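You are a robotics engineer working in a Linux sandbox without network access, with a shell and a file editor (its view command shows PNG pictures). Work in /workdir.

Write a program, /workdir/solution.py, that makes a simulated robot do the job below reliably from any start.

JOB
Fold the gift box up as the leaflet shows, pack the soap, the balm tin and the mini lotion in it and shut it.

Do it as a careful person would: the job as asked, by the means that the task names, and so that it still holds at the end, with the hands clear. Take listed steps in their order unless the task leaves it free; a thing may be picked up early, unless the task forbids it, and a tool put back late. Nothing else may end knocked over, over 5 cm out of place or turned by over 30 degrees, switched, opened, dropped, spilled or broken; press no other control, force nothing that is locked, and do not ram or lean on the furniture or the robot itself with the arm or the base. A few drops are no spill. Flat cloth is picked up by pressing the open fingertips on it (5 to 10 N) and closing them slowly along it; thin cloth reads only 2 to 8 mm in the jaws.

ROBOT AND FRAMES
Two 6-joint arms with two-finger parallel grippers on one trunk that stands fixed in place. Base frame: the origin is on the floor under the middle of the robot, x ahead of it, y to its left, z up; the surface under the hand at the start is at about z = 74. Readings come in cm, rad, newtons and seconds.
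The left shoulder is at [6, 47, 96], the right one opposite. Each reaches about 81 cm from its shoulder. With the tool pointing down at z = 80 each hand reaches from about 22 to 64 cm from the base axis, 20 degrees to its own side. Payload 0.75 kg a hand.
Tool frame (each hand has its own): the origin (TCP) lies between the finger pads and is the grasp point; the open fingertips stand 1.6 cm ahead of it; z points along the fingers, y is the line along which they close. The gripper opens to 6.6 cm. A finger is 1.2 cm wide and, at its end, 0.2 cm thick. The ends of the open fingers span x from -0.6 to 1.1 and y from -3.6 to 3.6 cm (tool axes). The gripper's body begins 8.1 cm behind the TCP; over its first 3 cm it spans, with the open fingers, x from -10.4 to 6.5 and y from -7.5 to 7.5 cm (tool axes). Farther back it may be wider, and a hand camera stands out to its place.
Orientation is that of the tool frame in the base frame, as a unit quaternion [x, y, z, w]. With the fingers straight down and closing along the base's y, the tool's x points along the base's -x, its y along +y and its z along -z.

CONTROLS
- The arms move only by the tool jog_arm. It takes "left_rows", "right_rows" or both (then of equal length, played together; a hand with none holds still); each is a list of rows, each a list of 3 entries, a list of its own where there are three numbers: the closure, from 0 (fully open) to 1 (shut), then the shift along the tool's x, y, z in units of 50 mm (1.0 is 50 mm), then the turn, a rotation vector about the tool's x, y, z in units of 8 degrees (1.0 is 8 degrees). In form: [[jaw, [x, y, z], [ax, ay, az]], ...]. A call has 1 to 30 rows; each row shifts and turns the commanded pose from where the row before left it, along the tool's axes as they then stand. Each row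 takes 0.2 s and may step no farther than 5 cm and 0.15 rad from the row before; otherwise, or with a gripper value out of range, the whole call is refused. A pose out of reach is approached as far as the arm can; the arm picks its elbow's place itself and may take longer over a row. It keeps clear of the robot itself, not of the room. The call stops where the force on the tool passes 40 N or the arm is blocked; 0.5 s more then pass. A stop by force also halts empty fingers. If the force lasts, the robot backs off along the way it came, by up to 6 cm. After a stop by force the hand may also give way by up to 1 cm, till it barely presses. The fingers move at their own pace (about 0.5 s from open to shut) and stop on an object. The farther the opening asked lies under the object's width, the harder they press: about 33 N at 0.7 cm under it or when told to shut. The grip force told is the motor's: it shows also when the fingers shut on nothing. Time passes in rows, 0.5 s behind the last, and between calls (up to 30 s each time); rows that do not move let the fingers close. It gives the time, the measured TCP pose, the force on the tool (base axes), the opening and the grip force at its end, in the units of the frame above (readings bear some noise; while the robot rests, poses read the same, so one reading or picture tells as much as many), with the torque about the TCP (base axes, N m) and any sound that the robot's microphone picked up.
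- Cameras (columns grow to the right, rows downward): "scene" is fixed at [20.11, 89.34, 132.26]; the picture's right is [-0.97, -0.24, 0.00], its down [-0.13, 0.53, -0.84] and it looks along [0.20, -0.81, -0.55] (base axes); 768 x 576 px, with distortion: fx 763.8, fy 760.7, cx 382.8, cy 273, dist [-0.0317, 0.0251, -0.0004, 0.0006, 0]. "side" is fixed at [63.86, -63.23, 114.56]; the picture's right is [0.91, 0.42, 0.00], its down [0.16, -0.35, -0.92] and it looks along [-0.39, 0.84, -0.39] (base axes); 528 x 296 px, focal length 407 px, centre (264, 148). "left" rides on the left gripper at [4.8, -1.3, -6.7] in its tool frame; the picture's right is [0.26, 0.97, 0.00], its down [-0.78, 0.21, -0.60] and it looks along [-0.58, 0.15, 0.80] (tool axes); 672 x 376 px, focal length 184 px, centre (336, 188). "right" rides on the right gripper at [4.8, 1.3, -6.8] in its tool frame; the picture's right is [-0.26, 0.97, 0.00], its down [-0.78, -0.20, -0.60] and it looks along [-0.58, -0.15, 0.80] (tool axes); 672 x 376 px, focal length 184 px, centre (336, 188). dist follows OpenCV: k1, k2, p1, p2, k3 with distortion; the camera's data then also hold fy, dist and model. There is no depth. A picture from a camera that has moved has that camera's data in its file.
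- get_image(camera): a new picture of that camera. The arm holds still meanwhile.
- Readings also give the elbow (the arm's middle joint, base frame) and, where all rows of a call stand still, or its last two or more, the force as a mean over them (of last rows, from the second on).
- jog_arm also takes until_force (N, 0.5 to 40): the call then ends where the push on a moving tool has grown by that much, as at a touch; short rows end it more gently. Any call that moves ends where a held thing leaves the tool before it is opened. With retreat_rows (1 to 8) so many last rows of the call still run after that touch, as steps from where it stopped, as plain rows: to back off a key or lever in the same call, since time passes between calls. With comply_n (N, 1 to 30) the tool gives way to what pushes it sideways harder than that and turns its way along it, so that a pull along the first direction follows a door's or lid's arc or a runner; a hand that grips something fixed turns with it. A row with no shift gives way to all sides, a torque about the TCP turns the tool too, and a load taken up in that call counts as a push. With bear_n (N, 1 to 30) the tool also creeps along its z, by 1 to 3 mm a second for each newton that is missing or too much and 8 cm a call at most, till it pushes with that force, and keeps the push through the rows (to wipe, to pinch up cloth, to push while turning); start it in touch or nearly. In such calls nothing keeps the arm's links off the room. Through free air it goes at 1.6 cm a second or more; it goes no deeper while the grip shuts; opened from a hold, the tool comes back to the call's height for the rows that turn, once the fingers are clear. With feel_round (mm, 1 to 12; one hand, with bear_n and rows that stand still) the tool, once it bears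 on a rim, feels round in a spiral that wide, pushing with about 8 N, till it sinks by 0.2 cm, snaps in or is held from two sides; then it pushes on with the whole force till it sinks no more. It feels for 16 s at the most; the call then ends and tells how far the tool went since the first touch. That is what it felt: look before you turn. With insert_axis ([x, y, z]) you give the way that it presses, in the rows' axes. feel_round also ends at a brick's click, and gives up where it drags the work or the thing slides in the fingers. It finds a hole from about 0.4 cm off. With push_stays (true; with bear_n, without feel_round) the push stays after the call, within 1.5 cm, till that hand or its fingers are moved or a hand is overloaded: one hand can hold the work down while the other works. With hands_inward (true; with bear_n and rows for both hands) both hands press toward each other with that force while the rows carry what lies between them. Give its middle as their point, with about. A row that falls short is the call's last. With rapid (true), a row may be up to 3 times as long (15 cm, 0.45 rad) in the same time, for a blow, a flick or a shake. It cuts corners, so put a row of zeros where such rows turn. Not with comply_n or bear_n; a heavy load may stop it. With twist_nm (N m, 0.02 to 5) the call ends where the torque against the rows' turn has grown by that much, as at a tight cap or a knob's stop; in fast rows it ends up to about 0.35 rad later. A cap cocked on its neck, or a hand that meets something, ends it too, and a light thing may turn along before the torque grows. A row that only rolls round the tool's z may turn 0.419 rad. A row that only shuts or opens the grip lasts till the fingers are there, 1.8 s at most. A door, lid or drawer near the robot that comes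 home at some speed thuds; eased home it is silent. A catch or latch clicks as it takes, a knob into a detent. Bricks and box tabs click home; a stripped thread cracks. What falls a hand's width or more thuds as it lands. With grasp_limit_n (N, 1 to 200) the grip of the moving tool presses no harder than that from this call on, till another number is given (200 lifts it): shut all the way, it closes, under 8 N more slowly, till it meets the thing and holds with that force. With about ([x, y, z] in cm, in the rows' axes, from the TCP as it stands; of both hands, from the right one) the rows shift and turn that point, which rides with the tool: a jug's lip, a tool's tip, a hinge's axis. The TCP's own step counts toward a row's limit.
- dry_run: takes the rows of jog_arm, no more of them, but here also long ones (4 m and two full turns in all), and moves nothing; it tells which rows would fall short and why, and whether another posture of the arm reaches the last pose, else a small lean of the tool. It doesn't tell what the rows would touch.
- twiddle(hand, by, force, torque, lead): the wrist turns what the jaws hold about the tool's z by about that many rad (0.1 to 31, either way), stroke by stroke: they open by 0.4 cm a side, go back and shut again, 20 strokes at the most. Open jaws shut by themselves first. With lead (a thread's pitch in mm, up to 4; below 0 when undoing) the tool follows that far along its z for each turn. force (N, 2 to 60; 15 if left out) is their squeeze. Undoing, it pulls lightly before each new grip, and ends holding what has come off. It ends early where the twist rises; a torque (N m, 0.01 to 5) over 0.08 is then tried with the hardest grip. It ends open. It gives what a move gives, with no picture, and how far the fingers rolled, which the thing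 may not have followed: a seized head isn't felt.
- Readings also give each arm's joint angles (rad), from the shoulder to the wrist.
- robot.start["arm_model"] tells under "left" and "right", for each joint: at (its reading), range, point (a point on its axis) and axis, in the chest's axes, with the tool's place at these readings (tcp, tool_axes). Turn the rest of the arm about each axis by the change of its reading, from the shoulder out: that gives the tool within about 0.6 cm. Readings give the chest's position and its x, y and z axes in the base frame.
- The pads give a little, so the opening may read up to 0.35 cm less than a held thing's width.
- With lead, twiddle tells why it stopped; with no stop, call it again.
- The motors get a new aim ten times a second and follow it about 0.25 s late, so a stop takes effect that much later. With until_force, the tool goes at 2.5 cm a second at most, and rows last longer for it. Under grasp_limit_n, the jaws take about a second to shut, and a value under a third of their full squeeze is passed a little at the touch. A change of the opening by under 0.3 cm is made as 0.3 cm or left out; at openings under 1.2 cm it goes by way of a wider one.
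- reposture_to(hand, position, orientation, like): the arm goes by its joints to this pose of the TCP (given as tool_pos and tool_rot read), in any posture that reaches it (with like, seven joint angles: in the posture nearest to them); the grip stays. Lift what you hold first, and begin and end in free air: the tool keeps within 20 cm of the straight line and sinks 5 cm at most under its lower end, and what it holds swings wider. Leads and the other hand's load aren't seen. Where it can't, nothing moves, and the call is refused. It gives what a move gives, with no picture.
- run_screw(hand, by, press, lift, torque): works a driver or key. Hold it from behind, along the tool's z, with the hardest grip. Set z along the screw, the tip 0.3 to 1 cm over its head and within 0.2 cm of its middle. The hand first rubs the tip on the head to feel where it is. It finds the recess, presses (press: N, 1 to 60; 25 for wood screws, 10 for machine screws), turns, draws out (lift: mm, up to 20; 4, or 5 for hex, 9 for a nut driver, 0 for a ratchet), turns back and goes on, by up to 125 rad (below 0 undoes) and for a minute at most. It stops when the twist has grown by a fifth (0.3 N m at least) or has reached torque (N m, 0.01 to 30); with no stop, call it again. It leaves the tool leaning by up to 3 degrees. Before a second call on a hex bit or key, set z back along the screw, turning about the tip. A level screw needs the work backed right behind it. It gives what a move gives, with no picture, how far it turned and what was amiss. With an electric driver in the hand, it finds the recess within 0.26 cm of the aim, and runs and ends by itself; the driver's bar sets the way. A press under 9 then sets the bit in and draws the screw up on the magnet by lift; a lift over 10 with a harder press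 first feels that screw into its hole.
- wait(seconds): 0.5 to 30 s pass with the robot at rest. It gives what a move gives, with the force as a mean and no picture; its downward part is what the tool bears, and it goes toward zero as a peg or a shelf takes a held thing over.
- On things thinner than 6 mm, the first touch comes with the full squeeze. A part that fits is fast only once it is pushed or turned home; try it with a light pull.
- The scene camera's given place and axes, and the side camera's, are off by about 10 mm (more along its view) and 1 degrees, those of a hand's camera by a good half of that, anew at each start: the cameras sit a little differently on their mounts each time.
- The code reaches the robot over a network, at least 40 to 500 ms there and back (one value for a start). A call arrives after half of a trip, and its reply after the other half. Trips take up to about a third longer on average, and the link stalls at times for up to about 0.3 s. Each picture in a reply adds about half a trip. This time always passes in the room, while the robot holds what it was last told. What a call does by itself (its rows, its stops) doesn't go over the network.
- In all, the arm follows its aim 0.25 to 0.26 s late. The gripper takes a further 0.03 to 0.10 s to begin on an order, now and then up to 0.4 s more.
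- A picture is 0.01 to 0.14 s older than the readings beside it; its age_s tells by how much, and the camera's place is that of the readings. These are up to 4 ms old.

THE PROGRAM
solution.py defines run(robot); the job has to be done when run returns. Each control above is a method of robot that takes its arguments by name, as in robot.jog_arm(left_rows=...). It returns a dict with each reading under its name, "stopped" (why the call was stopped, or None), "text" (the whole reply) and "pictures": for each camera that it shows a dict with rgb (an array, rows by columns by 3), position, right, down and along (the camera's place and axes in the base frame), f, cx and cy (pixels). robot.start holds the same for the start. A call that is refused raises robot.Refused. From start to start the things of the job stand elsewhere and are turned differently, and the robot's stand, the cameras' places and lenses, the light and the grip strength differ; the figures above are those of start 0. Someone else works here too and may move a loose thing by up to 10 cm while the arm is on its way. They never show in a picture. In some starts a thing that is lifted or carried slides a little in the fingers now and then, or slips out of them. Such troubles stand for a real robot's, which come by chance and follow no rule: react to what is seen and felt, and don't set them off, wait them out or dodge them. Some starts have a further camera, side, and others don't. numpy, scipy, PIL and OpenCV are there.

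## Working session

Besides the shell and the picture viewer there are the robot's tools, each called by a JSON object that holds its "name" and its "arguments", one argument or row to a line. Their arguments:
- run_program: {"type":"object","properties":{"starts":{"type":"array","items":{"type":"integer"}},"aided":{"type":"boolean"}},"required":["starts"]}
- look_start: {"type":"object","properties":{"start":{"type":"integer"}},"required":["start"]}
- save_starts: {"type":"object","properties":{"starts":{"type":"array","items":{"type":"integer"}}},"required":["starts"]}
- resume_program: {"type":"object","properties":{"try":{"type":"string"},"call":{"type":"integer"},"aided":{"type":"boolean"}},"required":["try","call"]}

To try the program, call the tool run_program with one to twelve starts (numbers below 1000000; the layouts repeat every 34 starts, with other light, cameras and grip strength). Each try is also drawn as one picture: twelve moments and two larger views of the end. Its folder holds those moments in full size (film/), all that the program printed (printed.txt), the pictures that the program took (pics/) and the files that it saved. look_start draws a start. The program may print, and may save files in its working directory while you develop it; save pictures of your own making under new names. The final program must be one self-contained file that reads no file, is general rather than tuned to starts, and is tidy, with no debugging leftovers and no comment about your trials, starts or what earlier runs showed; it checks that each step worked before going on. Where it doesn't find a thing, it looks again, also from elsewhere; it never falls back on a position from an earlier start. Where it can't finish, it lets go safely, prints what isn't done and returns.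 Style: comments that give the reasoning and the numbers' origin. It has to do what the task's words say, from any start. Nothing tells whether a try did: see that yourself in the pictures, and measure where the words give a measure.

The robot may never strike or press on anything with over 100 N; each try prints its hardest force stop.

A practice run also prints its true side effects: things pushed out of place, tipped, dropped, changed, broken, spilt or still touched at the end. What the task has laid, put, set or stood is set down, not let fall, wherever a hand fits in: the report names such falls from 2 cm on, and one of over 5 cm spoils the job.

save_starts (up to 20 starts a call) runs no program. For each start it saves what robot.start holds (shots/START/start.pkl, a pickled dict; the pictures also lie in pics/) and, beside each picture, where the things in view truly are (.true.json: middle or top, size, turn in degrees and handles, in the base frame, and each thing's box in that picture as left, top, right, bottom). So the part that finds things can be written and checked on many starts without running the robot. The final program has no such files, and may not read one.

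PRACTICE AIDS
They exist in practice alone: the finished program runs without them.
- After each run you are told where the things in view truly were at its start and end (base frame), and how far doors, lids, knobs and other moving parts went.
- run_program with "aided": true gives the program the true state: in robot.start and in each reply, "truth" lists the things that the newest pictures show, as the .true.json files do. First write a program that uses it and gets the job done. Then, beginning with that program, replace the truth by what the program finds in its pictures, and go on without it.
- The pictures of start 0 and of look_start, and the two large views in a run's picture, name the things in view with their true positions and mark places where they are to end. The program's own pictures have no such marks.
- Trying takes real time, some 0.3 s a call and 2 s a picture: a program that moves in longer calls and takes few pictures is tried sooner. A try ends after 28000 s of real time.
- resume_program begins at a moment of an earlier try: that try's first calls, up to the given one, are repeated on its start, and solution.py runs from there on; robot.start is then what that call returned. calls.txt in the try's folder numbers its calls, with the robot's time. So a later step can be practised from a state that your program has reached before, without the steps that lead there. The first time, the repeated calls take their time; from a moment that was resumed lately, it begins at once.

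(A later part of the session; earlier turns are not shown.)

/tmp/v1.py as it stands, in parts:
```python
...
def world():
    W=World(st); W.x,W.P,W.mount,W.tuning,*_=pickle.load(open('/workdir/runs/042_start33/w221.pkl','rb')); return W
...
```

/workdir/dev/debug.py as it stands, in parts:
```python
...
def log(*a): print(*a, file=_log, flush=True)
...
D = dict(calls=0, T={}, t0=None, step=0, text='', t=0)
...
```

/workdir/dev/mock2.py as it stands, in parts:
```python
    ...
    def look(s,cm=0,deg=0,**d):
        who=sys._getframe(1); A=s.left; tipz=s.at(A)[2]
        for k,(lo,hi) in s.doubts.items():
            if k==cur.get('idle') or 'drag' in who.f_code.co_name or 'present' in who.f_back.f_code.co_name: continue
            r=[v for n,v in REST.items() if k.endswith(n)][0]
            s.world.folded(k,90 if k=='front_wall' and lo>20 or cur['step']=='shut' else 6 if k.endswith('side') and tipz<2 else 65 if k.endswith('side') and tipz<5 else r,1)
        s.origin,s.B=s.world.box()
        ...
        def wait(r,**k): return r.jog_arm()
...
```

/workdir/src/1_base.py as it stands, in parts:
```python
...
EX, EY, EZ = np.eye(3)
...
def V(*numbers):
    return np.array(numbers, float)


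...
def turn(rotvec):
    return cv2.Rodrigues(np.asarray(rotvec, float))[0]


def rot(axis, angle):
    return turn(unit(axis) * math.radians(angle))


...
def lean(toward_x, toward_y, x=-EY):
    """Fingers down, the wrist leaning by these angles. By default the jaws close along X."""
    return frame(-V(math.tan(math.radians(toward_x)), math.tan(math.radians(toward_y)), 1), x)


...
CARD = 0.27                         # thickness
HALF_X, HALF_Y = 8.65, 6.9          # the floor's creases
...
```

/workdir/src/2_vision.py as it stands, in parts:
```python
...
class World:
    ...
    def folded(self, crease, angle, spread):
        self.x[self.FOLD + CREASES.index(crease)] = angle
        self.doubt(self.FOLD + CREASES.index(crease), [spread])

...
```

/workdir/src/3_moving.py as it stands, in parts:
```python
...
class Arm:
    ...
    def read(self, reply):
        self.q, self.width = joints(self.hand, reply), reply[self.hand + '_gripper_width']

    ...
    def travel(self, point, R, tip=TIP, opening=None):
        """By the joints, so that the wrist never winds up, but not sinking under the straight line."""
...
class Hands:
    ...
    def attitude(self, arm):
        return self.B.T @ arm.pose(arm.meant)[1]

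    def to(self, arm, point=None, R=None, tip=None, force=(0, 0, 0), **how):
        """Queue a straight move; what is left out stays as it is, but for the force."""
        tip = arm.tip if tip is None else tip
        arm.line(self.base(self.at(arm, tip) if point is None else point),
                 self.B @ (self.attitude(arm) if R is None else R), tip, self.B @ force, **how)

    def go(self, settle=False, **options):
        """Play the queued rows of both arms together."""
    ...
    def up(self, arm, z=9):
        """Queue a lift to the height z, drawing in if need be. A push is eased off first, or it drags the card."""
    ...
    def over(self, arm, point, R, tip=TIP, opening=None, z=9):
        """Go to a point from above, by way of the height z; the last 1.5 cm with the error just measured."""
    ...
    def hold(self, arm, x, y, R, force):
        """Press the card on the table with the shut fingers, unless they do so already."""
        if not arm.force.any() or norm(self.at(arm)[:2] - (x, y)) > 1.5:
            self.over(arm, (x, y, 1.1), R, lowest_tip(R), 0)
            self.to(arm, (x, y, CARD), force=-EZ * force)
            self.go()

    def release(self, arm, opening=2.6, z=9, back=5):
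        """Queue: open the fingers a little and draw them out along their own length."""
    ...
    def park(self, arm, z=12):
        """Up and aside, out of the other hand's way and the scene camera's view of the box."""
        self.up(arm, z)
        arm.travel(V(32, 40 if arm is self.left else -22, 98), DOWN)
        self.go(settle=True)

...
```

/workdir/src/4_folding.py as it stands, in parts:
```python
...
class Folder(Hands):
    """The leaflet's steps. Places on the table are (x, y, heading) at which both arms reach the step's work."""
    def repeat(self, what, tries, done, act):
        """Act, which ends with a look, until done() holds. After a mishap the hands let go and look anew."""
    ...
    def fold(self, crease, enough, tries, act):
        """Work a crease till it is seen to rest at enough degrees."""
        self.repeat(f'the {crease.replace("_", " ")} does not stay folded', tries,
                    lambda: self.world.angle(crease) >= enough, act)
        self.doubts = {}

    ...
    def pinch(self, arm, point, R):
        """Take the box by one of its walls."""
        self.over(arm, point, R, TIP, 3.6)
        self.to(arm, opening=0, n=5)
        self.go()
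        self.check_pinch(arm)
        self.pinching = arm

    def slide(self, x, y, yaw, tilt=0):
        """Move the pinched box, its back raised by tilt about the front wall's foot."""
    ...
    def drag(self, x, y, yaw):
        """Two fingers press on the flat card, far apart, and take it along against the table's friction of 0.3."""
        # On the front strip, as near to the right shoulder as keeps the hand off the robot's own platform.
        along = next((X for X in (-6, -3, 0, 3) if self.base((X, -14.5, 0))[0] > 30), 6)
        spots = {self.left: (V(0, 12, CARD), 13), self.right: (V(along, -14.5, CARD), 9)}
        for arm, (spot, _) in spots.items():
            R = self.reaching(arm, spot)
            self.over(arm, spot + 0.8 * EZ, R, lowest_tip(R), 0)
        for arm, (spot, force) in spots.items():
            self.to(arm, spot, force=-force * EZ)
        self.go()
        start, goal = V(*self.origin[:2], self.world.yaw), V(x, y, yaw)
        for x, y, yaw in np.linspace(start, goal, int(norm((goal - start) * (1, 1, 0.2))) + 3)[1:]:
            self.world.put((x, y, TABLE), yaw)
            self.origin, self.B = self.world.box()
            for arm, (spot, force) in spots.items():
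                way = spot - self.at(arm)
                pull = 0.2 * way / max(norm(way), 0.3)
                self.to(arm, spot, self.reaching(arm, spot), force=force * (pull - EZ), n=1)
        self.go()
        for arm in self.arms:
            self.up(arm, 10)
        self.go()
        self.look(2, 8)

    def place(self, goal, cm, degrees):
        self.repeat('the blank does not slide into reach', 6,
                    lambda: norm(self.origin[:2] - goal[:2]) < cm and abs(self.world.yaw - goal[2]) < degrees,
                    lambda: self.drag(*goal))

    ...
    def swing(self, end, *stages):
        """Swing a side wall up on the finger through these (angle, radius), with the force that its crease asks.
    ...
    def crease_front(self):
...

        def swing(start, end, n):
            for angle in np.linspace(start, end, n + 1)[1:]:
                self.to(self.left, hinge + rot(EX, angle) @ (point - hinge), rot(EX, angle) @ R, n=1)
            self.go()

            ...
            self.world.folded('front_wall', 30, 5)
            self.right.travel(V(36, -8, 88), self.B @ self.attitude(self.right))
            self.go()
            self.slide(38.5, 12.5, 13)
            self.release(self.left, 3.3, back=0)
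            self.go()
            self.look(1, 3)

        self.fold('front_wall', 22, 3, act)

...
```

```bash
cd /workdir; for r in runs/052* runs/064*; do echo $r; awk '/^cal/{print $NF} /== .*place_blank/{f=1} /== .*raise_sides/{f=0} f' $r/log.txt | awk '/^[0-9]/{print} /drag/{n++; if(n%3==2)print} /LOOK/{print $1,$5}' | cut -c1-170; done; sed -n '/== .*crease_front/,/== .*roll_front/p' runs/064_start1{06,08,19,21}/log.txt runs/052*/log.txt| grep -E 'hold|swing|slide|LOOK' | cut -c1-120
```

```text
runs/052_start1
33.4,16.0,-24.8
#44 drag<act2 l -0.1,12.5,-0.1 e -0.1,0.5,-0.3 F -4,1,12 w0.00 r 2.0,-14.2,0.2 e -1.0,0.3,-0.1 F -8,-6,13 w0.00 | -0.3,0.3,-8.0   
#47 41.1,19.8,-4.9
#53 drag<act2 l 0.0,12.7,0.0 e 0.0,0.7,-0.2 F 6,2,5 w0.00 r -7.4,-13.6,0.2 e -1.4,0.9,-0.1 F -8,-5,13 w0.00 | -0.2,0.8,-5.0   
#56 41.1,20.3,-1.9
#62 drag<act2 l -0.5,12.4,-0.0 e -0.5,0.4,-0.3 F 4,2,4 w0.00 r -6.5,-14.3,0.3 e -0.5,0.2,-0.0 F -1,5,7 w0.00 | 0.1,0.2,-2.0   
#65 41.4,19.4,1.1
runs/052_start12
34.0,14.9,-7.7
#44 drag<act2 l -0.2,11.9,0.0 e -0.2,-0.1,-0.3 F -7,-2,14 w0.00 r -0.4,-14.2,0.3 e -0.4,0.3,0.1 F -7,-7,12 w0.00 | -0.3,-0.2,-3.0   
#47 41.1,19.4,-0.4
runs/052_start29
42.3,16.1,-28.3
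#44 drag<act2 l -0.0,12.1,0.1 e -0.0,0.1,-0.2 F 6,-1,5 w0.00 r -7.0,-13.8,0.3 e -1.0,0.7,0.0 F -8,-4,11 w0.00 | 0.6,-0.2,-9.0   
#47 42.0,19.4,-6.1
#53 drag<act2 l 0.1,12.5,0.1 e 0.1,0.5,-0.1 F 6,1,4 w0.00 r -7.3,-13.9,0.2 e -1.3,0.6,-0.0 F -2,4,11 w0.00 | 0.1,0.2,-5.0   
#56 41.5,19.5,-2.5
#62 drag<act2 l -0.1,12.5,0.1 e -0.1,0.5,-0.2 F 6,-1,4 w0.00 r -7.0,-14.2,0.3 e -1.0,0.3,-0.0 F -8,-6,18 w0.00 | -0.2,0.2,-3.0   
#65 41.2,19.8,-0.3
runs/052_start3
48.2,24.0,-3.1
#44 drag<act2 l 0.3,11.9,0.2 e 0.3,-0.1,-0.1 F 6,0,4 w0.00 r -5.6,-14.7,0.2 e 0.4,-0.2,-0.1 F 4,3,6 w0.00 | 1.4,0.1,-2.0   
#47 42.6,21.7,-0.3
#53 drag<act2 l -0.1,12.2,0.2 e -0.1,0.2,-0.1 F 4,0,8 w0.00 r -5.8,-14.8,0.3 e 0.2,-0.3,0.0 F 6,7,6 w0.00 | 0.2,-0.1,0.0   
#56 41.5,21.5,1.5
runs/064_start102
37.7,21.2,46.6
#44 drag<act2 l -0.5,11.7,0.3 e -0.5,-0.3,-0.0 F -12,1,23 w0.00 r -4.0,-16.3,0.0 e 2.0,-1.8,-0.2 F 7,-3,5 w0.00 | 5.3,1.0,28.0   
#47 46.7,22.7,29.8
#53 drag<act2 l -0.1,11.7,0.3 e -0.1,-0.3,-0.0 F -7,3,16 w0.00 r -3.9,-15.7,0.1 e 2.1,-1.2,-0.2 F 9,1,7 w0.00 | 4.4,0.4,20.0   
#56 46.0,21.9,22.2
#62 drag<act2 l 0.0,11.6,0.3 e 0.0,-0.4,0.1 F 6,-3,5 w0.00 r -4.2,-16.3,0.0 e 1.8,-1.8,-0.3 F 8,4,3 w0.00 | 3.7,-0.0,16.0   
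#65 44.8,21.7,17.9
#71 drag<act2 l -0.4,12.1,0.3 e -0.4,0.1,0.0 F 3,-2,4 w0.00 r -4.7,-15.8,0.0 e 1.3,-1.3,-0.2 F 8,5,6 w0.00 | 2.2,0.1,9.0   
#74 43.5,21.7,11.4
#80 drag<act2 l 0.1,12.1,0.3 e 0.1,0.1,0.1 F 1,1,6 w0.00 r -5.0,-15.2,0.3 e 1.0,-0.7,0.0 F 5,2,6 w0.00 | 1.6,-0.1,6.0   
#83 42.8,21.5,7.8
#89 drag<act2 l -0.2,12.0,0.3 e -0.2,-0.0,0.1 F 3,-1,6 w0.00 r -5.0,-15.2,0.3 e 1.0,-0.7,0.0 F 5,2,5 w0.00 | 1.2,-0.1,4.0   
#92 42.3,21.5,5.9
runs/064_start106
37.7,12.7,9.1
#44 drag<act2 l -0.4,11.7,-0.0 e -0.4,-0.3,-0.3 F -5,-3,10 w0.00 r -5.5,-14.9,0.2 e 0.5,-0.4,-0.0 F -2,-8,12 w0.00 | 0.2,-0.7,2.0   
#47 41.7,18.9,3.7
runs/064_start108
43.9,17.1,-13.9
#44 drag<act2 l 0.0,12.2,0.2 e 0.0,0.2,-0.1 F 7,-2,6 w0.00 r -6.4,-14.3,0.1 e -0.4,0.2,-0.1 F -5,-4,10 w0.00 | 0.9,-0.1,-5.0   
#47 42.2,19.4,-2.0
#53 drag<act2 l 0.1,12.2,0.2 e 0.1,0.2,-0.0 F 8,-1,6 w0.00 r -6.4,-14.4,0.2 e -0.4,0.1,-0.0 F -0,2,9 w0.00 | 0.2,0.1,-2.0   
#56 41.4,19.6,0.6
runs/064_start119
49.6,20.1,-1.0
#44 drag<act2 l 0.2,11.9,0.2 e 0.2,-0.1,-0.1 F 6,-2,6 w0.00 r -5.5,-15.2,0.3 e 0.5,-0.7,-0.0 F 3,1,7 w0.00 | 1.3,-0.4,-2.0   
#47 42.4,20.2,0.6
#53 drag<act2 l -0.0,11.9,0.2 e -0.0,-0.1,-0.1 F 5,-3,7 w0.00 r -5.6,-14.8,0.3 e 0.4,-0.3,-0.0 F 1,-2,10 w0.00 | 0.5,-0.2,0.0   
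#56 41.8,20.5,2.3
runs/064_start121
42.9,10.6,22.2
#44 drag<act2 l -0.3,12.1,0.0 e -0.3,0.1,-0.2 F 1,-2,4 w0.00 r -4.2,-15.6,0.3 e 1.8,-1.1,0.0 F 1,-7,13 w0.00 | 0.9,-0.9,7.0   
#47 41.9,18.9,7.2
#53 drag<act2 l -0.2,11.9,0.1 e -0.2,-0.1,-0.2 F -6,-2,12 w0.00 r -5.2,-15.0,0.3 e 0.8,-0.5,-0.0 F 4,-1,8 w0.00 | 0.5,0.0,3.0   
#56 41.8,19.5,3.7
runs/064_start127
48.2,18.7,-21.0
#46 drag<act2 l 0.4,11.9,0.2 e 0.4,-0.1,-0.1 F 6,-1,8 w0.00 r -5.9,-14.4,0.3 e 0.1,0.1,0.0 F 3,6,5 w0.00 | 1.4,-0.0,-6.0   
#49 42.7,19.4,-3.4
#55 drag<act2 l 0.0,12.2,0.2 e 0.0,0.2,-0.1 F 6,-1,6 w0.00 r -6.2,-14.5,0.2 e -0.2,-0.0,-0.0 F 3,5,6 w0.00 | 0.3,0.2,-2.0   
#58 41.5,19.5,0.4
#147 hold<act2 r 5.5,-15.5,0.0 e -0.0,-0.2,-0.2 F -2,-3,19 w0.00 | -0.1,0.1,0.0 fbe=87 ffe=87 fs=86 nbe=87 nfe=88 ns=86 
#151 swing<act2 l -8.8,-6.8,7.4 e 0.1,-0.1,0.2 F -1,5,1 w0.17 | 0.5,-4.6,1.0 T71 fbe=87 ffe=86 fs=86 fw=66 nbe=87 nfe=86
#153 swing<act2 l -8.9,-2.5,5.6 e -0.0,-0.1,0.0 F 2,-4,-2 w0.17 | -0.1,-1.2,1.0 T34 fbe=87 ffe=86 fs=85 fw=31 nbe=87 nfe
#155 swing<act2 l -8.6,-0.1,2.1 e 0.3,-0.1,0.2 F -0,-0,6 w0.17 | 0.0,-0.1,0.0 T1 fbe=87 ffe=86 fs=85 fw=33 nbe=87 nfe=86
#157 slide<act2 l -8.3,0.1,2.0 e 0.6,0.1,0.1 F -1,3,4 w0.17 | 0.3,0.3,1.0 fbe=87 ffe=86 fs=85? fw=33 nbe=87 nfe=86 ns=86
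#160 LOOK SLSLSL at 38.8,12.8,13.7 fw=35  | -0.1,-0.1,0.3 fbe=87 ffe=86 fs=85 fw=33 nbe=87 nfe=86 ns=86
#155 hold<act2 r 5.3,-15.2,0.1 e -0.2,0.1,-0.2 F -7,-8,21 w0.00 | 0.1,0.3,-0.5 fbe=88 ffe=87 fs=86 nbe=87 nfe=87 ns=86  
#159 swing<act2 l -8.9,-6.4,7.3 e 0.0,0.3,0.0 F -2,7,3 w0.18 | 0.1,-4.3,1.5 T70 fbe=88 ffe=86 fs=85 fw=67 nbe=87 nfe=86 
#161 swing<act2 l -9.0,-2.2,5.5 e -0.1,0.1,-0.2 F 3,-2,-3 w0.18 | -0.2,-0.8,1.5 T32 fbe=88 ffe=86 fs=85 fw=30 nbe=87 nfe
#163 swing<act2 l -8.7,-0.2,2.0 e 0.2,-0.2,0.1 F 1,-1,4 w0.18 | 0.1,-0.1,-0.5 T1 fbe=88 ffe=86 fs=85 fw=32 nbe=87 nfe=86
#165 slide<act2 l -8.8,-0.0,2.0 e 0.1,-0.0,0.1 F -1,4,4 w0.18 | 0.1,0.3,0.0 fbe=88 ffe=86 fs=85 fw=32 nbe=87 nfe=86 ns=8
#168 LOOK SLSLSL at 38.6,12.8,13.9 fw=32  | -0.1,0.1,-0.9 fbe=88 ffe=86 fs=85 fw=32 nbe=87 nfe=86 ns=86
#147 hold<act2 r 5.4,-15.3,0.0 e -0.1,0.0,-0.2 F -9,-8,21 w0.00 | -0.1,0.2,0.0 fbe=87 ffe=87 fs=85 nbe=86 nfe=87 ns=86  
#151 swing<act2 l -8.8,-6.5,7.6 e 0.1,0.2,0.3 F -4,6,3 w0.18 | 0.2,-4.5,0.0 T71 fbe=87 ffe=86 fs=85 fw=64 iw=3 nbe=86 nf
#153 swing<act2 l -8.8,-2.3,5.8 e 0.1,0.0,0.1 F 2,-3,-4 w0.18 | -0.0,-0.9,0.0 T33 fbe=87 ffe=86 fs=85 fw=29 nbe=86 nfe=8
#155 swing<act2 l -8.6,0.1,2.2 e 0.3,0.1,0.3 F -0,-1,4 w0.20 | 0.2,0.3,-1.0 T2 fbe=87 ffe=86 fs=85 fw=31 nbe=86 nfe=86 n
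#157 slide<act2 l -8.5,0.0,2.3 e 0.4,0.0,0.4 F 0,4,4 w0.18 | 0.1,0.2,-1.0 T1 fbe=87 ffe=86 fs=85 fw=31 nbe=86 nfe=86 ns=
#160 LOOK SLSLSL at 38.7,12.8,12.5 fw=31  | -0.1,-0.1,-0.5 fbe=87 ffe=86 fs=85 fw=31 nbe=86 nfe=86 ns=86
#156 hold<act2 r 5.1,-15.5,-0.0 e -0.4,-0.2,-0.3 F -8,-7,20 w0.00 | -0.1,0.1,0.2 fbe=87 ffe=88 fs=85 nbe=87 nfe=87 ns=85
#160 swing<act2 l -9.0,-6.8,7.5 e -0.1,-0.1,0.3 F -5,5,1 w0.17 | 0.4,-4.6,2.2 T72 fbe=87 ffe=86 fs=85 fw=67 nbe=87 nfe=8
#162 swing<act2 l -8.9,-2.3,5.8 e 0.0,0.0,0.2 F 1,-3,-3 w0.17 | -0.1,-1.1,1.2 T35 fbe=87 ffe=86 fs=85 fw=32 nbe=87 nfe=8
#164 swing<act2 l -8.8,0.1,2.1 e 0.1,0.1,0.2 F 1,-1,2 w0.17 | -0.2,-0.1,-0.8 T1 fbe=87 ffe=86 fs=85 fw=33 nbe=87 nfe=86 
#166 slide<act2 l -8.6,0.1,2.0 e 0.3,0.1,0.1 F -0,3,4 w0.17 | 0.1,0.0,0.0 T1 fbe=87 ffe=86 fs=85 fw=33 nbe=87 nfe=86 ns=
#169 LOOK SLSLSL at 38.6,12.6,13.0 fw=35  | 0.0,0.0,-0.0 fbe=87 ffe=86 fs=85 fw=33 nbe=87 nfe=86 ns=85
#155 hold<act2 r 5.4,-15.4,-0.0 e -0.1,-0.1,-0.3 F -5,-4,18 w0.00 | 0.0,0.1,-0.3 fbe=87 ffe=86 fs=85 nbe=86 nfe=87 ns=84
#159 swing<act2 l -9.0,-6.0,7.1 e -0.1,0.7,-0.2 F -3,9,3 w0.26 | -0.1,-3.9,1.7 T63 fbe=87 ffe=85 fs=85 fw=62 nbe=86 nfe=
#161 swing<act2 l -9.4,-2.1,5.1 e -0.5,0.2,-0.6 F 4,-3,-3 w0.26 | -0.6,-0.9,2.7 T26 fbe=87 ffe=85 fs=85 fw=22 nbe=86 nfe
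#163 swing<act2 l -9.0,-0.2,1.9 e -0.1,-0.2,0.0 F 0,-0,5 w0.22 | -0.2,-0.2,-1.3 fbe=87 ffe=85 fs=85 fw=26 nbe=85 nfe=86 
#165 slide<act2 l -8.7,-0.0,1.9 e 0.2,-0.0,0.0 F -0,4,7 w0.22 | 0.1,0.4,1.0 fbe=87 ffe=85 fs=85? fw=26 nbe=85 nfe=86 ns=
#168 LOOK SLSLSL at 38.5,12.9,14.6 fw=26  | 0.1,-0.0,0.4 fbe=87 ffe=85 fs=85? fw=26 nbe=85 nfe=86 ns=84
#147 hold<act2 r 5.4,-15.4,0.1 e -0.1,-0.1,-0.2 F -4,-5,20 w0.00 | 0.1,0.1,0.6 fbe=87 ffe=87 fs=85 nbe=87 nfe=87 ns=85  
#151 swing<act2 l -8.8,-5.9,7.1 e 0.1,0.8,-0.1 F -2,6,5 w0.23 | -0.0,-3.9,1.6 T65 fbe=87 ffe=86 fs=84 fw=65 nbe=87 nfe=8
#153 swing<act2 l -9.0,-1.7,5.1 e -0.1,0.6,-0.5 F 6,-2,-3 w0.23 | -0.2,-0.7,1.6 T27 fbe=87 ffe=86 fs=84 fw=23 nbe=87 nfe
#155 swing<act2 l -9.0,-0.1,2.0 e -0.1,-0.1,0.1 F 0,-2,5 w0.23 | -0.2,-0.4,-1.4 T1 fbe=87 ffe=86 fs=84 fw=28 nbe=87 nfe=
#157 slide<act2 l -8.6,0.3,1.9 e 0.3,0.3,-0.0 F -1,3,7 w0.19 | 0.2,0.4,0.0 fbe=87 ffe=86 fs=84 fw=28 nbe=87 nfe=86 ns=85
#160 LOOK SLSLSL at 38.6,12.9,13.3 fw=27  | 0.0,-0.1,-0.3 fbe=87 ffe=86 fs=84? fw=28 nbe=87 nfe=86 ns=85
#164 hold<act2 r 5.3,-15.3,0.3 e -0.2,0.0,-0.0 F -6,-10,20 w0.00 | -0.0,0.0,-0.3 fbe=87 ffe=85 fs=84 nbe=86 nfe=87 ns=86
#168 swing<act2 l -8.9,-6.5,7.5 e 0.0,0.2,0.3 F -2,5,2 w0.18 | -0.3,-4.6,0.7 T71 fbe=87 ffe=85 fs=83 fw=64 iw=3 nbe=86 n
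#170 swing<act2 l -8.9,-2.3,5.7 e -0.0,0.1,0.1 F 4,-3,-3 w0.18 | -0.1,-1.1,0.7 T33 fbe=87 ffe=84 fs=83 fw=28 nbe=86 nfe=
#172 swing<act2 l -8.9,-0.1,2.1 e -0.0,-0.1,0.2 F 1,1,5 w0.18 | -0.2,-0.2,-1.3 T1 fbe=87 ffe=84 fs=83? fw=31 nbe=86 nfe=
#174 slide<act2 l -8.8,-0.1,2.1 e 0.1,-0.1,0.2 F -0,1,2 w0.18 | 0.1,0.1,0.0 T1 fbe=87 ffe=84 fs=83 fw=31 nbe=86 nfe=86 n
#177 LOOK SLSLSL at 38.6,12.7,13.0 fw=32  | 0.0,-0.1,0.0 fbe=87 ffe=84 fs=83 fw=31 nbe=86 nfe=86 ns=86
#148 hold<act2 r 5.3,-15.4,0.0 e -0.2,-0.1,-0.2 F -4,-6,20 w0.00 | 0.0,-0.0,0.8 fbe=86 ffe=87 fs=85 nbe=87 nfe=87 ns=86 
#152 swing<act2 l -8.7,-5.8,7.3 e 0.2,0.9,-0.0 F -4,8,3 w0.20 | 0.2,-4.1,1.8 T67 fbe=86 ffe=86 fs=85 fw=65 nbe=87 nfe=86
#154 swing<act2 l -8.8,-1.8,5.4 e 0.1,0.6,-0.2 F 1,-2,-4 w0.20 | -0.2,-0.8,1.8 T29 fbe=86 ffe=86 fs=85 fw=25 nbe=87 nfe=
#156 swing<act2 l -8.6,0.0,2.1 e 0.3,0.0,0.2 F 0,-1,5 w0.20 | -0.1,-0.3,-0.2 T1 fbe=86 ffe=86 fs=85 fw=29 nbe=87 nfe=86 
#158 slide<act2 l -8.2,-0.0,2.0 e 0.7,-0.0,0.1 F -0,3,5 w0.20 | 0.5,0.1,1.0 fbe=86 ffe=86 fs=85? fw=29 nbe=87 nfe=86 ns=
#161 LOOK SLSLSL at 38.8,12.6,13.4 fw=27  | 0.1,-0.0,0.6 fbe=86 ffe=86 fs=85 fw=29 nbe=87 nfe=86 ns=86
```

```bash
cd /workdir; cat > dev/x_tip.py <<'E'
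def _cf(self):
    hinge, point, R = V(0, -HALF_Y, CARD / 2), V(-8.9, 0, 1.9), rot(EY, -4) @ lean(0, 36)
    self.over(self.left, point + 7 * EZ, R)
    self.hold(self.right, 5.5, -15.3, lean(-16, -31, EY), 15)
    self.pinch(self.left, point, R)
    for angle in np.linspace(0, 74, 12)[1:]:
        self.to(self.left, hinge + rot(EX, angle) @ (point - hinge), rot(EX, angle) @ R, n=1); self.go()
        log('   angle', round(angle), 'grip', D['last']['left_grip_force'], 'tq', V(*D['last']['left_wrist_torque']) @ self.B, D['T']['gift_box']['centre'])
Folder.crease_front = _cf
E
dev/mk runs/064_start127/w153.pkl dev/x_tip.py stop=roll_front
```

```text
(no output)
```

{"name": "resume_program", "arguments": {
  "try": "064_start127",
  "call": 153,
  "aided": true
}}

```text
start 127: the program ran to its end; ended at 370 s after 19 calls; force stops 0; side effects: gift inner is still touched; gift left side is still touched; picture: runs/065_start127/film.png
truly, at the start (base frame, cm): gift box middle [48.7, 18.5, 74.1], turned -21.0 degrees; soap middle [63.5, -19.7, 75.9], turned -121.0 degrees; gift box inside top [48.7, 18.7, 74.3], turned -21.0 degrees; balm tin middle [55.8, -15.2, 75.8], turned -137.0 degrees; mini lotion middle [49.4, -9.1, 75.9], turned -42.0 degrees; parts board middle [56.4, -14.4, 74.4], turned -127.0 degrees; gift box left front ear middle [34.9, 13.7, 74.1], turned to -0.0 degrees (shut 90.0, open 0.0); gift box left side middle [38.3, 22.5, 74.1], turned to 0.0 degrees (shut 90.0, open 0.0); gift box inner wall middle [43.3, 4.8, 74.1], turned to 0.0 degrees (shut 90.0, open 0.0); gift box front wall middle [45.3, 9.8, 74.1], turned to -0.0 degrees (shut 90.0, open 0.0); gift box left back ear middle [41.7, 31.2, 74.1],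 turned to 0.0 degrees (shut 90.0, open 0.0); gift box wall top middle [44.3, 7.3, 74.1], turned to -0.0 degrees (shut 90.0, open 0.0); gift box back wall middle [52.0, 27.2, 74.1], turned to -0.0 degrees (shut 90.0, open 0.0); gift box right front ear middle [55.5, 5.7, 74.1], turned to -0.0 degrees (shut 90.0, open 0.0); gift box left lid wing middle [46.0, 39.3, 74.1], turned to 0.0 degrees (shut 90.0, open 0.0); gift box right side middle [59.0, 14.5, 74.1], turned to 0.0 degrees (shut 90.0, open 0.0)
truly, at the end (base frame, cm): gift box middle [41.5, 18.0, 79.4], turned 8.0 degrees; soap middle [63.5, -19.7, 75.9], turned -121.0 degrees; gift box inside top [41.5, 18.0, 79.6], turned 8.0 degrees; balm tin middle [55.8, -15.2, 75.8], turned -137.0 degrees; mini lotion middle [49.4, -9.1, 75.9], turned -42.0 degrees; gift box left side middle [33.1, 15.0, 81.0], turned to 87.8 degrees (shut 90.0, open 0.0); gift box inner wall middle [43.1, 5.7, 74.1], turned to 0.2 degrees (shut 90.0, open 0.0); gift box wall top middle [42.8, 8.4, 74.1], turned to 0.4 degrees (shut 90.0, open 0.0); gift box right front ear middle [48.2, 12.4, 76.0], turned to 85.7 degrees (shut 90.0, open 0.0); gift box left front ear middle [36.6, 10.9, 76.0], turned to 86.1 degrees (shut 90.0, open 0.0); gift box front wall middle [42.4, 11.1, 74.2], turned to 48.1 degrees (shut 90.0, open 0.0); gift box left back ear middle [35.2, 19.8, 86.1], turned to 86.5 degrees (shut 90.0, open 0.0); gift box right side middle [50.5, 17.4, 81.0], turned to 85.5 degrees (shut 90.0, open 0.0); gift box back wall middle [40.7, 24.1, 86.3], turned to -0.9 degrees (shut 90.0, open 0.0); gift box right back ear middle [47.3, 21.3, 86.1], turned to 86.7 degrees (shut 90.0, open 0.0); gift box left lid wing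 middle [30.0, 28.9, 93.1], turned to 0.2 degrees (shut 90.0, open 0.0)
truly, parts that move: gift box left front ear turns from 90 (shut) to 0 (open) degrees: -0 at the start, -15 to 150.2 on the way, 86.1 at the end; gift box left side turns from 90 (shut) to 0 (open) degrees: 0 at the start, 0 to 141.7 on the way, 87.8 at the end; gift box inner wall turns from 90 (shut) to 0 (open) degrees: 0 at the start, 0 to 1.8 on the way, 0.2 at the end; gift box front wall turns from 90 (shut) to 0 (open) degrees: -0 at the start, -1.3 to 48.1 on the way, 48.1 at the end; gift box left back ear turns from 90 (shut) to 0 (open) degrees: 0 at the start, -15 to 149.6 on the way, 86.5 at the end; gift box wall top turns from 90 (shut) to 0 (open) degrees: -0 at the start, -0.3 to 2.5 on the way, 0.4 at the end; gift box back wall turns from 90 (shut) to 0 (open) degrees: -0 at the start, -1 to 0.3 on the way, -0.9 at the end; gift box right front ear turns from 90 (shut) to 0 (open) degrees: -0 at the start, -19.2 to 149.5 on the way, 85.7 at the end
finished
```

```bash
cd /workdir; dev/ls $(dev/L) | cut -c1-200
```

```text
== #153 t=342 crease_front
#158 hold<_cf r 5.4,-15.2,0.1 e -0.1,0.1,-0.2 F -4,-5,20 w0.00 | 0.0,0.3,-0.2  
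#161 pinch<_cf l -8.6,-0.1,1.8 e 0.3,-0.1,-0.1 F 0,0,-0 w0.18 | -0.1,0.3,0.8  
#162 _cf<run l -8.6,-0.4,2.8 e 0.3,-0.1,0.1 F 0,-1,-3 w0.18 | -0.1,0.2,0.8 T6  
   angle 7 grip 31.8 tq [-0.07 -0.03  0.01] [41.2, 20.2, 75.2]
#163 _cf<run l -8.6,-0.7,3.6 e 0.3,-0.1,0.1 F -1,1,-1 w0.18 | -0.1,0.1,0.8 T12 fw=8  
   angle 13 grip 32.1 tq [-0.19 -0.02 -0.09] [41.2, 20.1, 76.0]
#164 _cf<run l -8.8,-0.9,4.3 e 0.1,0.1,0.1 F -0,1,-1 w0.36 | -0.2,0.3,0.8  
   angle 20 grip 0.3 tq [-0.03 -0.07 -0.05] [41.1, 20.3, 74.1]
#165 _cf<run l -8.7,-1.2,4.7 e 0.2,0.3,-0.1 F -2,4,5 w0.18 | -0.1,0.3,0.8 T5 fw=5  
   angle 27 grip 32.4 tq [-0.21  0.01  0.11] [41.2, 20.3, 74.8]
#166 _cf<run l -8.7,-1.7,5.2 e 0.2,0.4,-0.2 F -2,4,2 w0.18 | -0.1,0.2,0.8 T10 fw=10  
   angle 34 grip 31.6 tq [-0.23 -0.03  0.15] [41.2, 20.2, 75.4]
#167 _cf<run l -8.7,-2.2,5.8 e 0.2,0.6,-0.2 F -3,5,3 w0.18 | -0.1,0.1,0.8 T16 fw=14  
   angle 40 grip 31.8 tq [-0.16 -0.08  0.17] [41.2, 20.1, 76.1]
#168 _cf<run l -8.7,-2.9,6.3 e 0.2,0.6,-0.1 F -1,6,2 w0.18 | 0.0,-0.2,0.8 T21 fw=20  
   angle 47 grip 31.8 tq [-0.15 -0.04  0.2 ] [41.3, 19.8, 76.8]
#169 _cf<run l -8.6,-3.6,6.6 e 0.3,0.6,-0.1 F -2,6,4 w0.18 | 0.0,-0.5,0.8 T28 fw=27  
   angle 54 grip 32.3 tq [-0.07 -0.05  0.21] [41.3, 19.5, 77.5]
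#170 _cf<run l -8.6,-4.4,7.0 e 0.3,0.7,-0.0 F -2,6,3 w0.18 | 0.1,-0.9,0.8 T35 fw=34  
   angle 61 grip 32.1 tq [-0.02 -0.1   0.16] [41.4, 19.1, 78.2]
#171 _cf<run l -8.6,-5.2,7.1 e 0.3,0.7,-0.0 F -2,7,3 w0.18 | 0.1,-1.4,0.8 T42 fw=41  
   angle 67 grip 32.3 tq [ 0.08 -0.1   0.16] [41.4, 18.6, 78.8]
#172 _cf<run l -8.6,-6.0,7.3 e 0.3,0.7,0.0 F -3,8,4 w0.20 | 0.2,-2.0,0.8 T48 fw=48  
   angle 74 grip 32.2 tq [ 0.1  -0.19  0.25] [41.5, 18.0, 79.4]
FINISHED t=370 0.2,-2.0,0.8 T48 fw=48 ns=88
```

```bash
cd /workdir; python3 - <<'E'
p='src/4_folding.py'; s=open(p).read()
s=s.replace("""        spots = {self.left: (V(0, 12, CARD), 13), self.right: (V(along, -14.5, CARD), 9)}
""","""        # The card turns about the left finger, so that one presses less: its load brakes the turn.
        spots = {self.left: (V(0, 12, CARD), 8), self.right: (V(along, -14.5, CARD), 14)}
""")
s=s.replace("self.repeat('the blank does not slide into reach', 6,","self.repeat('the blank does not slide into reach', 12,")
a=s.index('        def swing(start, end, n):'); b=s.index("        self.fold('front_wall', 22, 3, act)")
s=s[:a]+'''        def swing(start, end, n, **options):
            for angle in np.linspace(start, end, n + 1)[1:]:
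                self.to(self.left, hinge + rot(EX, angle) @ (point - hinge), rot(EX, angle) @ R, n=1)
            self.go(**options)

        def act():
            self.park(self.right)
            self.pinch(self.left, point, R)
            self.slide(*self.home)
            self.hold(self.right, 5.5, -15.3, lean(-16, -31, EY), 15)
            self.doubts = {'front_wall': (0, 60)}
            swing(0, 74, 11)
            self.robot.wait(seconds=6)
            swing(74, 36, 6)        # where the crease carries nothing, so that the holder can leave
            self.up(self.right, 3)
            self.to(self.right, (5.5, -18, 11))
            self.go()
            # If the wall has slid in the fingers, the box lands early: a light grip lets it slide back.
            self.to(self.left, n=2)
            swing(36, 0, 9, grasp_limit_n=5)
            self.world.folded('front_wall', 30, 5)
            self.right.travel(V(36, -8, 88), self.B @ self.attitude(self.right))
            self.to(self.left, n=2)
            self.go(grasp_limit_n=200)
            self.slide(38.5, 12.5, 13)
            self.release(self.left, 3.3, back=0)
            self.go()
            self.look(1, 3)

'''+s[b:]
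s=s.replace("self.fold('front_wall', 22, 3, act)","self.fold('front_wall', 22, 5, act)")
open(p,'w').write(s)
E
python3 dev/mock2.py 0 25 3 13 29 --crease_front; dev/mk runs/064_start102/w38.pkl stop=raise_sides
```

```text
29 crease_front park:842 act:1210 {'rsoap': 1.1} 0/31
```

{"name": "resume_program", "arguments": {
  "try": "064_start102",
  "call": 38,
  "aided": true
}}

```text
start 102: the program ran to its end; ended at 88 s after 18 calls; force stops 0; side effects: none; picture: runs/066_start102/film.png
truly, at the start (base frame, cm): gift box middle [37.6, 21.3, 74.1], turned 46.0 degrees; soap middle [49.8, -13.6, 75.9], turned -100.0 degrees; gift box inside top [37.5, 21.4, 74.3], turned 46.0 degrees; balm tin middle [41.1, -12.2, 75.8], turned -116.0 degrees; mini lotion middle [32.9, -8.8, 75.9], turned -21.0 degrees; parts board middle [41.4, -11.2, 74.4], turned -106.0 degrees; gift box right side middle [45.2, 29.3, 74.1], turned to 0.0 degrees (shut 90.0, open 0.0); gift box right front ear middle [52.1, 22.7, 74.1], turned to -0.0 degrees (shut 90.0, open 0.0); gift box right back ear middle [38.5, 35.7, 74.1], turned to 0.0 degrees (shut 90.0, open 0.0); leaflet middle [69.1, 27.2, 87.3], turned -87.0 degrees; gift box front wall middle [44.4, 14.8, 74.1], turned to -0.0 degrees (shut 90.0, open 0.0); gift box back wall middle [30.9, 27.7, 74.1], turned to -0.0 degrees (shut 90.0, open 0.0); gift box wall top middle [46.3, 12.9, 74.1], turned to -0.0 degrees (shut 90.0, open 0.0); gift box left front ear middle [36.9, 6.7, 74.1], turned to -0.0 degrees (shut 90.0, open 0.0); gift box inner wall middle [48.3, 11.1, 74.1], turned to 0.0 degrees (shut 90.0, open 0.0); gift box right lid wing middle [31.2, 41.2, 74.1], turned to 0.0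 degrees (shut 90.0, open 0.0)
truly, at the end (base frame, cm): gift box middle [41.8, 21.1, 74.2], turned 3.0 degrees; soap middle [49.8, -13.6, 75.9], turned -100.0 degrees; gift box inside top [41.8, 21.3, 74.3], turned 3.0 degrees; balm tin middle [41.1, -12.2, 75.8], turned -116.0 degrees; mini lotion middle [32.9, -8.8, 75.9], turned -21.0 degrees; gift box back wall middle [41.3, 30.4, 74.2], turned to -0.0 degrees (shut 90.0, open 0.0); gift box left front ear middle [31.4, 11.0, 74.2], turned to 0.0 degrees (shut 90.0, open 0.0); gift box lid middle [40.8, 39.2, 74.2], turned to 0.0 degrees (shut 90.0, open 0.0); gift box inner wall middle [42.7, 6.4, 74.2], turned to 0.1 degrees (shut 90.0, open 0.0); gift box wall top middle [42.5, 9.1, 74.2], turned to -0.1 degrees (shut 90.0, open 0.0); gift box front wall middle [42.4, 11.8, 74.2], turned to 0.0 degrees (shut 90.0, open 0.0); gift box right back ear middle [52.3, 31.0, 74.2], turned to 0.0 degrees (shut 90.0, open 0.0); gift box left back ear middle [30.3, 29.7, 74.2], turned to 0.1 degrees (shut 90.0, open 0.0); gift box right lid wing middle [50.7, 40.1, 74.2], turned to 0.3 degrees (shut 90.0, open 0.0); gift box left lid wing middle [30.8, 38.9, 74.2], turned to 0.4 degrees (shut 90.0, open 0.0); gift box left side middle [30.8, 20.5, 74.2], turned to 0.2 degrees (shut 90.0, open 0.0)
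truly, parts that move: gift box right side turns from 90 (shut) to 0 (open) degrees: 0 at the start, 0 to 0 on the way, 0 at the end; gift box right front ear turns from 90 (shut) to 0 (open) degrees: -0 at the start, -0 to -0 on the way, -0 at the end; gift box right back ear turns from 90 (shut) to 0 (open) degrees: 0 at the start, 0 to 0 on the way, 0 at the end; gift box front wall turns from 90 (shut) to 0 (open) degrees: -0 at the start, -0.1 to -0 on the way, 0 at the end; gift box back wall turns from 90 (shut) to 0 (open) degrees: -0 at the start, -0.1 to -0 on the way, -0 at the end; gift box wall top turns from 90 (shut) to 0 (open) degrees: -0 at the start, -0.2 to -0 on the way, -0.1 at the end; gift box left front ear turns from 90 (shut) to 0 (open) degrees: -0 at the start, -0 to -0 on the way, 0 at the end; gift box inner wall turns from 90 (shut) to 0 (open) degrees: 0 at the start, 0 to 0.2 on the way, 0.1 at the end
finished
```

```bash
cd /workdir; dev/ls $(dev/L) | cut -c1-200; dev/mk runs/064_start127/w153.pkl
```

```text
== #38 t=62 place_blank
-- #38 t=62 try: the blank does not slide into reach
#43 drag<act2 l 0.0,12.3,0.3 e 0.0,0.3,0.0 F 1,2,12 w0.00 r -6.1,-14.7,0.1 e -0.1,-0.2,-0.1 F -8,-2,20 w0.00 | 0.0,0.0,-0.6   
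#44 drag<act2 l -0.3,11.8,0.3 e -0.3,-0.2,-0.0 F -7,2,12 w0.00 r -4.8,-15.7,0.3 e 1.2,-1.2,0.1 F 5,-4,11 w0.00 | -0.4,-0.4,11.0   
#45 drag<act2 l 0.0,12.1,10.1 e 0.0,0.1,0.1 F 0,1,-2 w0.00 r -5.8,-14.1,9.5 e -0.1,-0.0,-0.5 F 1,0,-1 w0.00 | -0.5,-0.2,9.0   
#47 LOOK SLSLSL at 40.7,21.4,11.7   | 0.1,-0.1,-0.7 
-- #47 t=76 try: the blank does not slide into reach
#52 drag<act2 l -0.4,12.3,0.2 e -0.4,0.3,-0.0 F -3,2,17 w0.00 r -6.1,-14.8,0.2 e -0.1,-0.3,-0.0 F -1,-2,19 w0.00 | 0.1,-0.1,-0.7   
#53 drag<act2 l -0.3,11.7,0.3 e -0.3,-0.3,-0.0 F -9,2,18 w0.00 r -5.1,-15.5,0.4 e 0.9,-1.0,0.1 F 7,1,10 w0.00 | 0.6,-0.6,2.0   
#54 drag<act2 l 0.0,11.9,10.1 e 0.0,-0.1,0.1 F 1,-1,-3 w0.00 r -6.2,-14.0,9.7 e -0.5,0.0,-0.3 F 1,-1,-2 w0.00 | 0.6,-0.5,1.0   
#56 LOOK SLSLSL at 41.8,21.1,3.8   | 0.0,-0.2,-0.8 
FINISHED t=87 0.0,-0.2,-0.8 
```

{"name": "resume_program", "arguments": {
  "try": "064_start127",
  "call": 153,
  "aided": true
}}

```text
start 127: the program ran to its end; ended at 888 s after 251 calls; force stops 0; side effects: none; picture: runs/067_start127/film.png
truly, at the start (base frame, cm): gift box middle [48.7, 18.5, 74.1], turned -21.0 degrees; soap middle [63.5, -19.7, 75.9], turned -121.0 degrees; gift box inside top [48.7, 18.7, 74.3], turned -21.0 degrees; balm tin middle [55.8, -15.2, 75.8], turned -137.0 degrees; mini lotion middle [49.4, -9.1, 75.9], turned -42.0 degrees; parts board middle [56.4, -14.4, 74.4], turned -127.0 degrees; gift box left front ear middle [34.9, 13.7, 74.1], turned to -0.0 degrees (shut 90.0, open 0.0); gift box left side middle [38.3, 22.5, 74.1], turned to 0.0 degrees (shut 90.0, open 0.0); gift box inner wall middle [43.3, 4.8, 74.1], turned to 0.0 degrees (shut 90.0, open 0.0); gift box front wall middle [45.3,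 9.8, 74.1], turned to -0.0 degrees (shut 90.0, open 0.0); gift box left back ear middle [41.7, 31.2, 74.1], turned to 0.0 degrees (shut 90.0, open 0.0); gift box wall top middle [44.3, 7.3, 74.1], turned to -0.0 degrees (shut 90.0, open 0.0); gift box back wall middle [52.0, 27.2, 74.1], turned to -0.0 degrees (shut 90.0, open 0.0); gift box right front ear middle [55.5, 5.7, 74.1], turned to -0.0 degrees (shut 90.0, open 0.0); gift box left lid wing middle [46.0, 39.3, 74.1], turned to 0.0 degrees (shut 90.0, open 0.0); gift box right side middle [59.0, 14.5, 74.1], turned to 0.0 degrees (shut 90.0, open 0.0)
truly, at the end (base frame, cm): gift box middle [39.9, 17.5, 74.1], turned 15.0 degrees; soap middle [37.4, 14.9, 75.4], turned 11.0 degrees; gift box inside top [39.9, 17.6, 74.3], turned 15.0 degrees; balm tin middle [44.6, 17.4, 75.3], turned -35.0 degrees; mini lotion middle [39.7, 21.3, 75.4], turned 105.0 degrees; gift box back wall middle [38.1, 24.2, 76.6], turned to 87.5 degrees (shut 90.0, open 0.0); gift box left back ear middle [32.5, 22.3, 76.6], turned to 89.6 degrees (shut 90.0, open 0.0); gift box lid middle [39.7, 18.1, 78.8], turned to 94.0 degrees (shut 90.0, open 0.0); gift box left lid wing middle [31.8, 15.8, 77.0], turned to 88.4 degrees (shut 90.0, open 0.0); gift box left side middle [31.5, 15.3, 76.6], turned to 89.5 degrees (shut 90.0, open 0.0); gift box right side middle [48.3, 19.6, 76.6], turned to 89.5 degrees (shut 90.0, open 0.0); parts board middle [56.4, -14.4, 74.4], turned -127.0 degrees; gift box wall top middle [41.6, 11.1, 79.0], turned to 79.5 degrees (shut 90.0, open 0.0); gift box inner wall middle [41.5, 11.4, 76.7], turned to 99.5 degrees (shut 90.0, open 0.0); gift box left front ear middle [36.0, 9.6, 76.6], turned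 to 89.6 degrees (shut 90.0, open 0.0); gift box front wall middle [41.7, 10.7, 76.6], turned to 89.5 degrees (shut 90.0, open 0.0)
truly, parts that move: gift box left front ear turns from 90 (shut) to 0 (open) degrees: -0 at the start, -0 to 90.9 on the way, 89.6 at the end; gift box left side turns from 90 (shut) to 0 (open) degrees: 0 at the start, 0 to 90 on the way, 89.5 at the end; gift box inner wall turns from 90 (shut) to 0 (open) degrees: 0 at the start, 0 to 111.2 on the way, 99.5 at the end; gift box front wall turns from 90 (shut) to 0 (open) degrees: -0 at the start, -0.9 to 90.6 on the way, 89.5 at the end; gift box left back ear turns from 90 (shut) to 0 (open) degrees: 0 at the start, 0 to 90.1 on the way, 89.6 at the end; gift box wall top turns from 90 (shut) to 0 (open) degrees: -0 at the start, -0 to 97.3 on the way, 79.5 at the end; gift box back wall turns from 90 (shut) to 0 (open) degrees: -0 at the start, -1.4 to 90.5 on the way, 87.5 at the end; gift box right front ear turns from 90 (shut) to 0 (open) degrees: -0 at the start, -0 to 89.6 on the way, 89.6 at the end
finished
```

```bash
cd /workdir; r=$(dev/L); dev/ls $r | sed -n '1,/== .*roll_front/p' | cut -c1-200; grep -E '^(==|--|STOP|FINI|cal)|BUMP|OFF' $r/log.txt | cut -c1-220
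```

```text
== #153 t=342 crease_front
-- #153 t=342 try: the front wall does not stay folded
#158 pinch<act2 l -8.6,-0.3,2.0 e 0.3,-0.3,0.1 F 1,-2,2 w0.18 | -0.2,0.2,-0.2  
#159 slide<act2 l -8.9,0.0,2.0 e -0.0,0.0,0.1 F -2,0,3 w0.18 | -0.4,0.6,1.0  
#162 hold<act2 r 5.5,-15.5,0.1 e -0.0,-0.2,-0.1 F -7,-9,21 w0.00 | -0.3,0.5,0.0  
#163 swing<act2 l -9.0,-6.3,7.3 e -0.1,0.4,0.1 F -4,7,2 w0.18 | -0.3,-4.1,1.0 T70 fw=66 wt=3  
#165 swing<act2 l -9.0,-2.0,5.4 e -0.1,0.4,-0.2 F 1,-2,-2 w0.18 | -0.4,-0.5,1.0 T32 fw=31  
#166 act2<crease_front r 5.5,-18.0,10.3 e 0.0,0.0,-0.7 F 4,3,-2 w0.00 | -0.3,-0.6,1.0 T32 fw=32  
#167 swing<act2 l -8.9,0.1,2.1 e 0.0,0.1,0.2 F -0,-1,3 w0.26 | -0.3,0.4,-1.0 fw=32  
#168 act2<crease_front l -8.8,0.1,2.1 e 0.1,0.1,0.2 F 0,-2,4 w0.18 r -6.1,-27.3,13.5 e 0.1,-0.0,-0.5 F 3,2,-1 w0.00 | -0.3,0.4,0.0 fw=32  
#169 slide<act2 l -8.5,0.1,2.1 e 0.4,0.1,0.2 F -1,3,3 w0.18 | -0.1,0.7,1.0 fw=32  
#170 act2<crease_front l -8.7,0.3,8.8 e 0.2,0.3,-0.2 F 1,1,-1 w3.28 | -0.1,0.7,1.0 fw=32  
#172 LOOK SLSLSL at 38.5,13.1,14.2 fw=33  | -0.1,0.1,-0.2 fw=32 ns=85
== #172 t=392 roll_front
== #153 t=342 crease_front
-- #153 t=342 try: the front wall does not stay folded
== #172 t=392 roll_front
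-- #172 t=392 try: the front wall does not lock
== #190 t=434 raise_back
-- #190 t=434 try: the back wall does not stay folded
== #207 t=479 fold_lid_tabs
-- #207 t=479 try: the far wing does not stay folded
-- #221 t=530 try: the near wing does not stay folded
-- #233 t=588 try: the flap does not stay folded
== #247 t=620 pack
-- #247 t=620 pack soap
-- #247 t=620 try: the box does not stay in place
-- #294 t=690 pack tin
-- #330 t=738 pack lotion
#346 lift_to<carry r -8.6,-12.8,4.7 e -0.6,0.3,-0.3 F -5,-3,1 w0.00 | -0.2,0.1,-0.7 bw=39? fbe=87? ffe=90? fs=89 gw=87 f=59 fw=90 iw=100 nbe=86 nfe=90 ns=89 nw=88 wt=79 stopped in row 7 (right hand): the held thing left 
== #376 t=820 shut
-- #380 t=825 try: the lid is not shut
#402 LOOK SLSLSL at 39.7,17.5,15.0 bw=90 l=83 OFF l-11 | -0.3,0.2,0.0 bw=88 fbe=90 ffe=90? fs=90 gw=88 f=86? fw=90 iw=100 l=94 nbe=90 nfe=90? ns=90 nw=88 wt=80
== #402 t=880 clear
FINISHED t=888 -0.3,0.2,0.0 bw=88 fbe=90 ffe=90? fs=90 gw=88 f=86? fw=90? iw=100 l=94 nbe=90 nfe=90? ns=90 nw=88 wt=80
```

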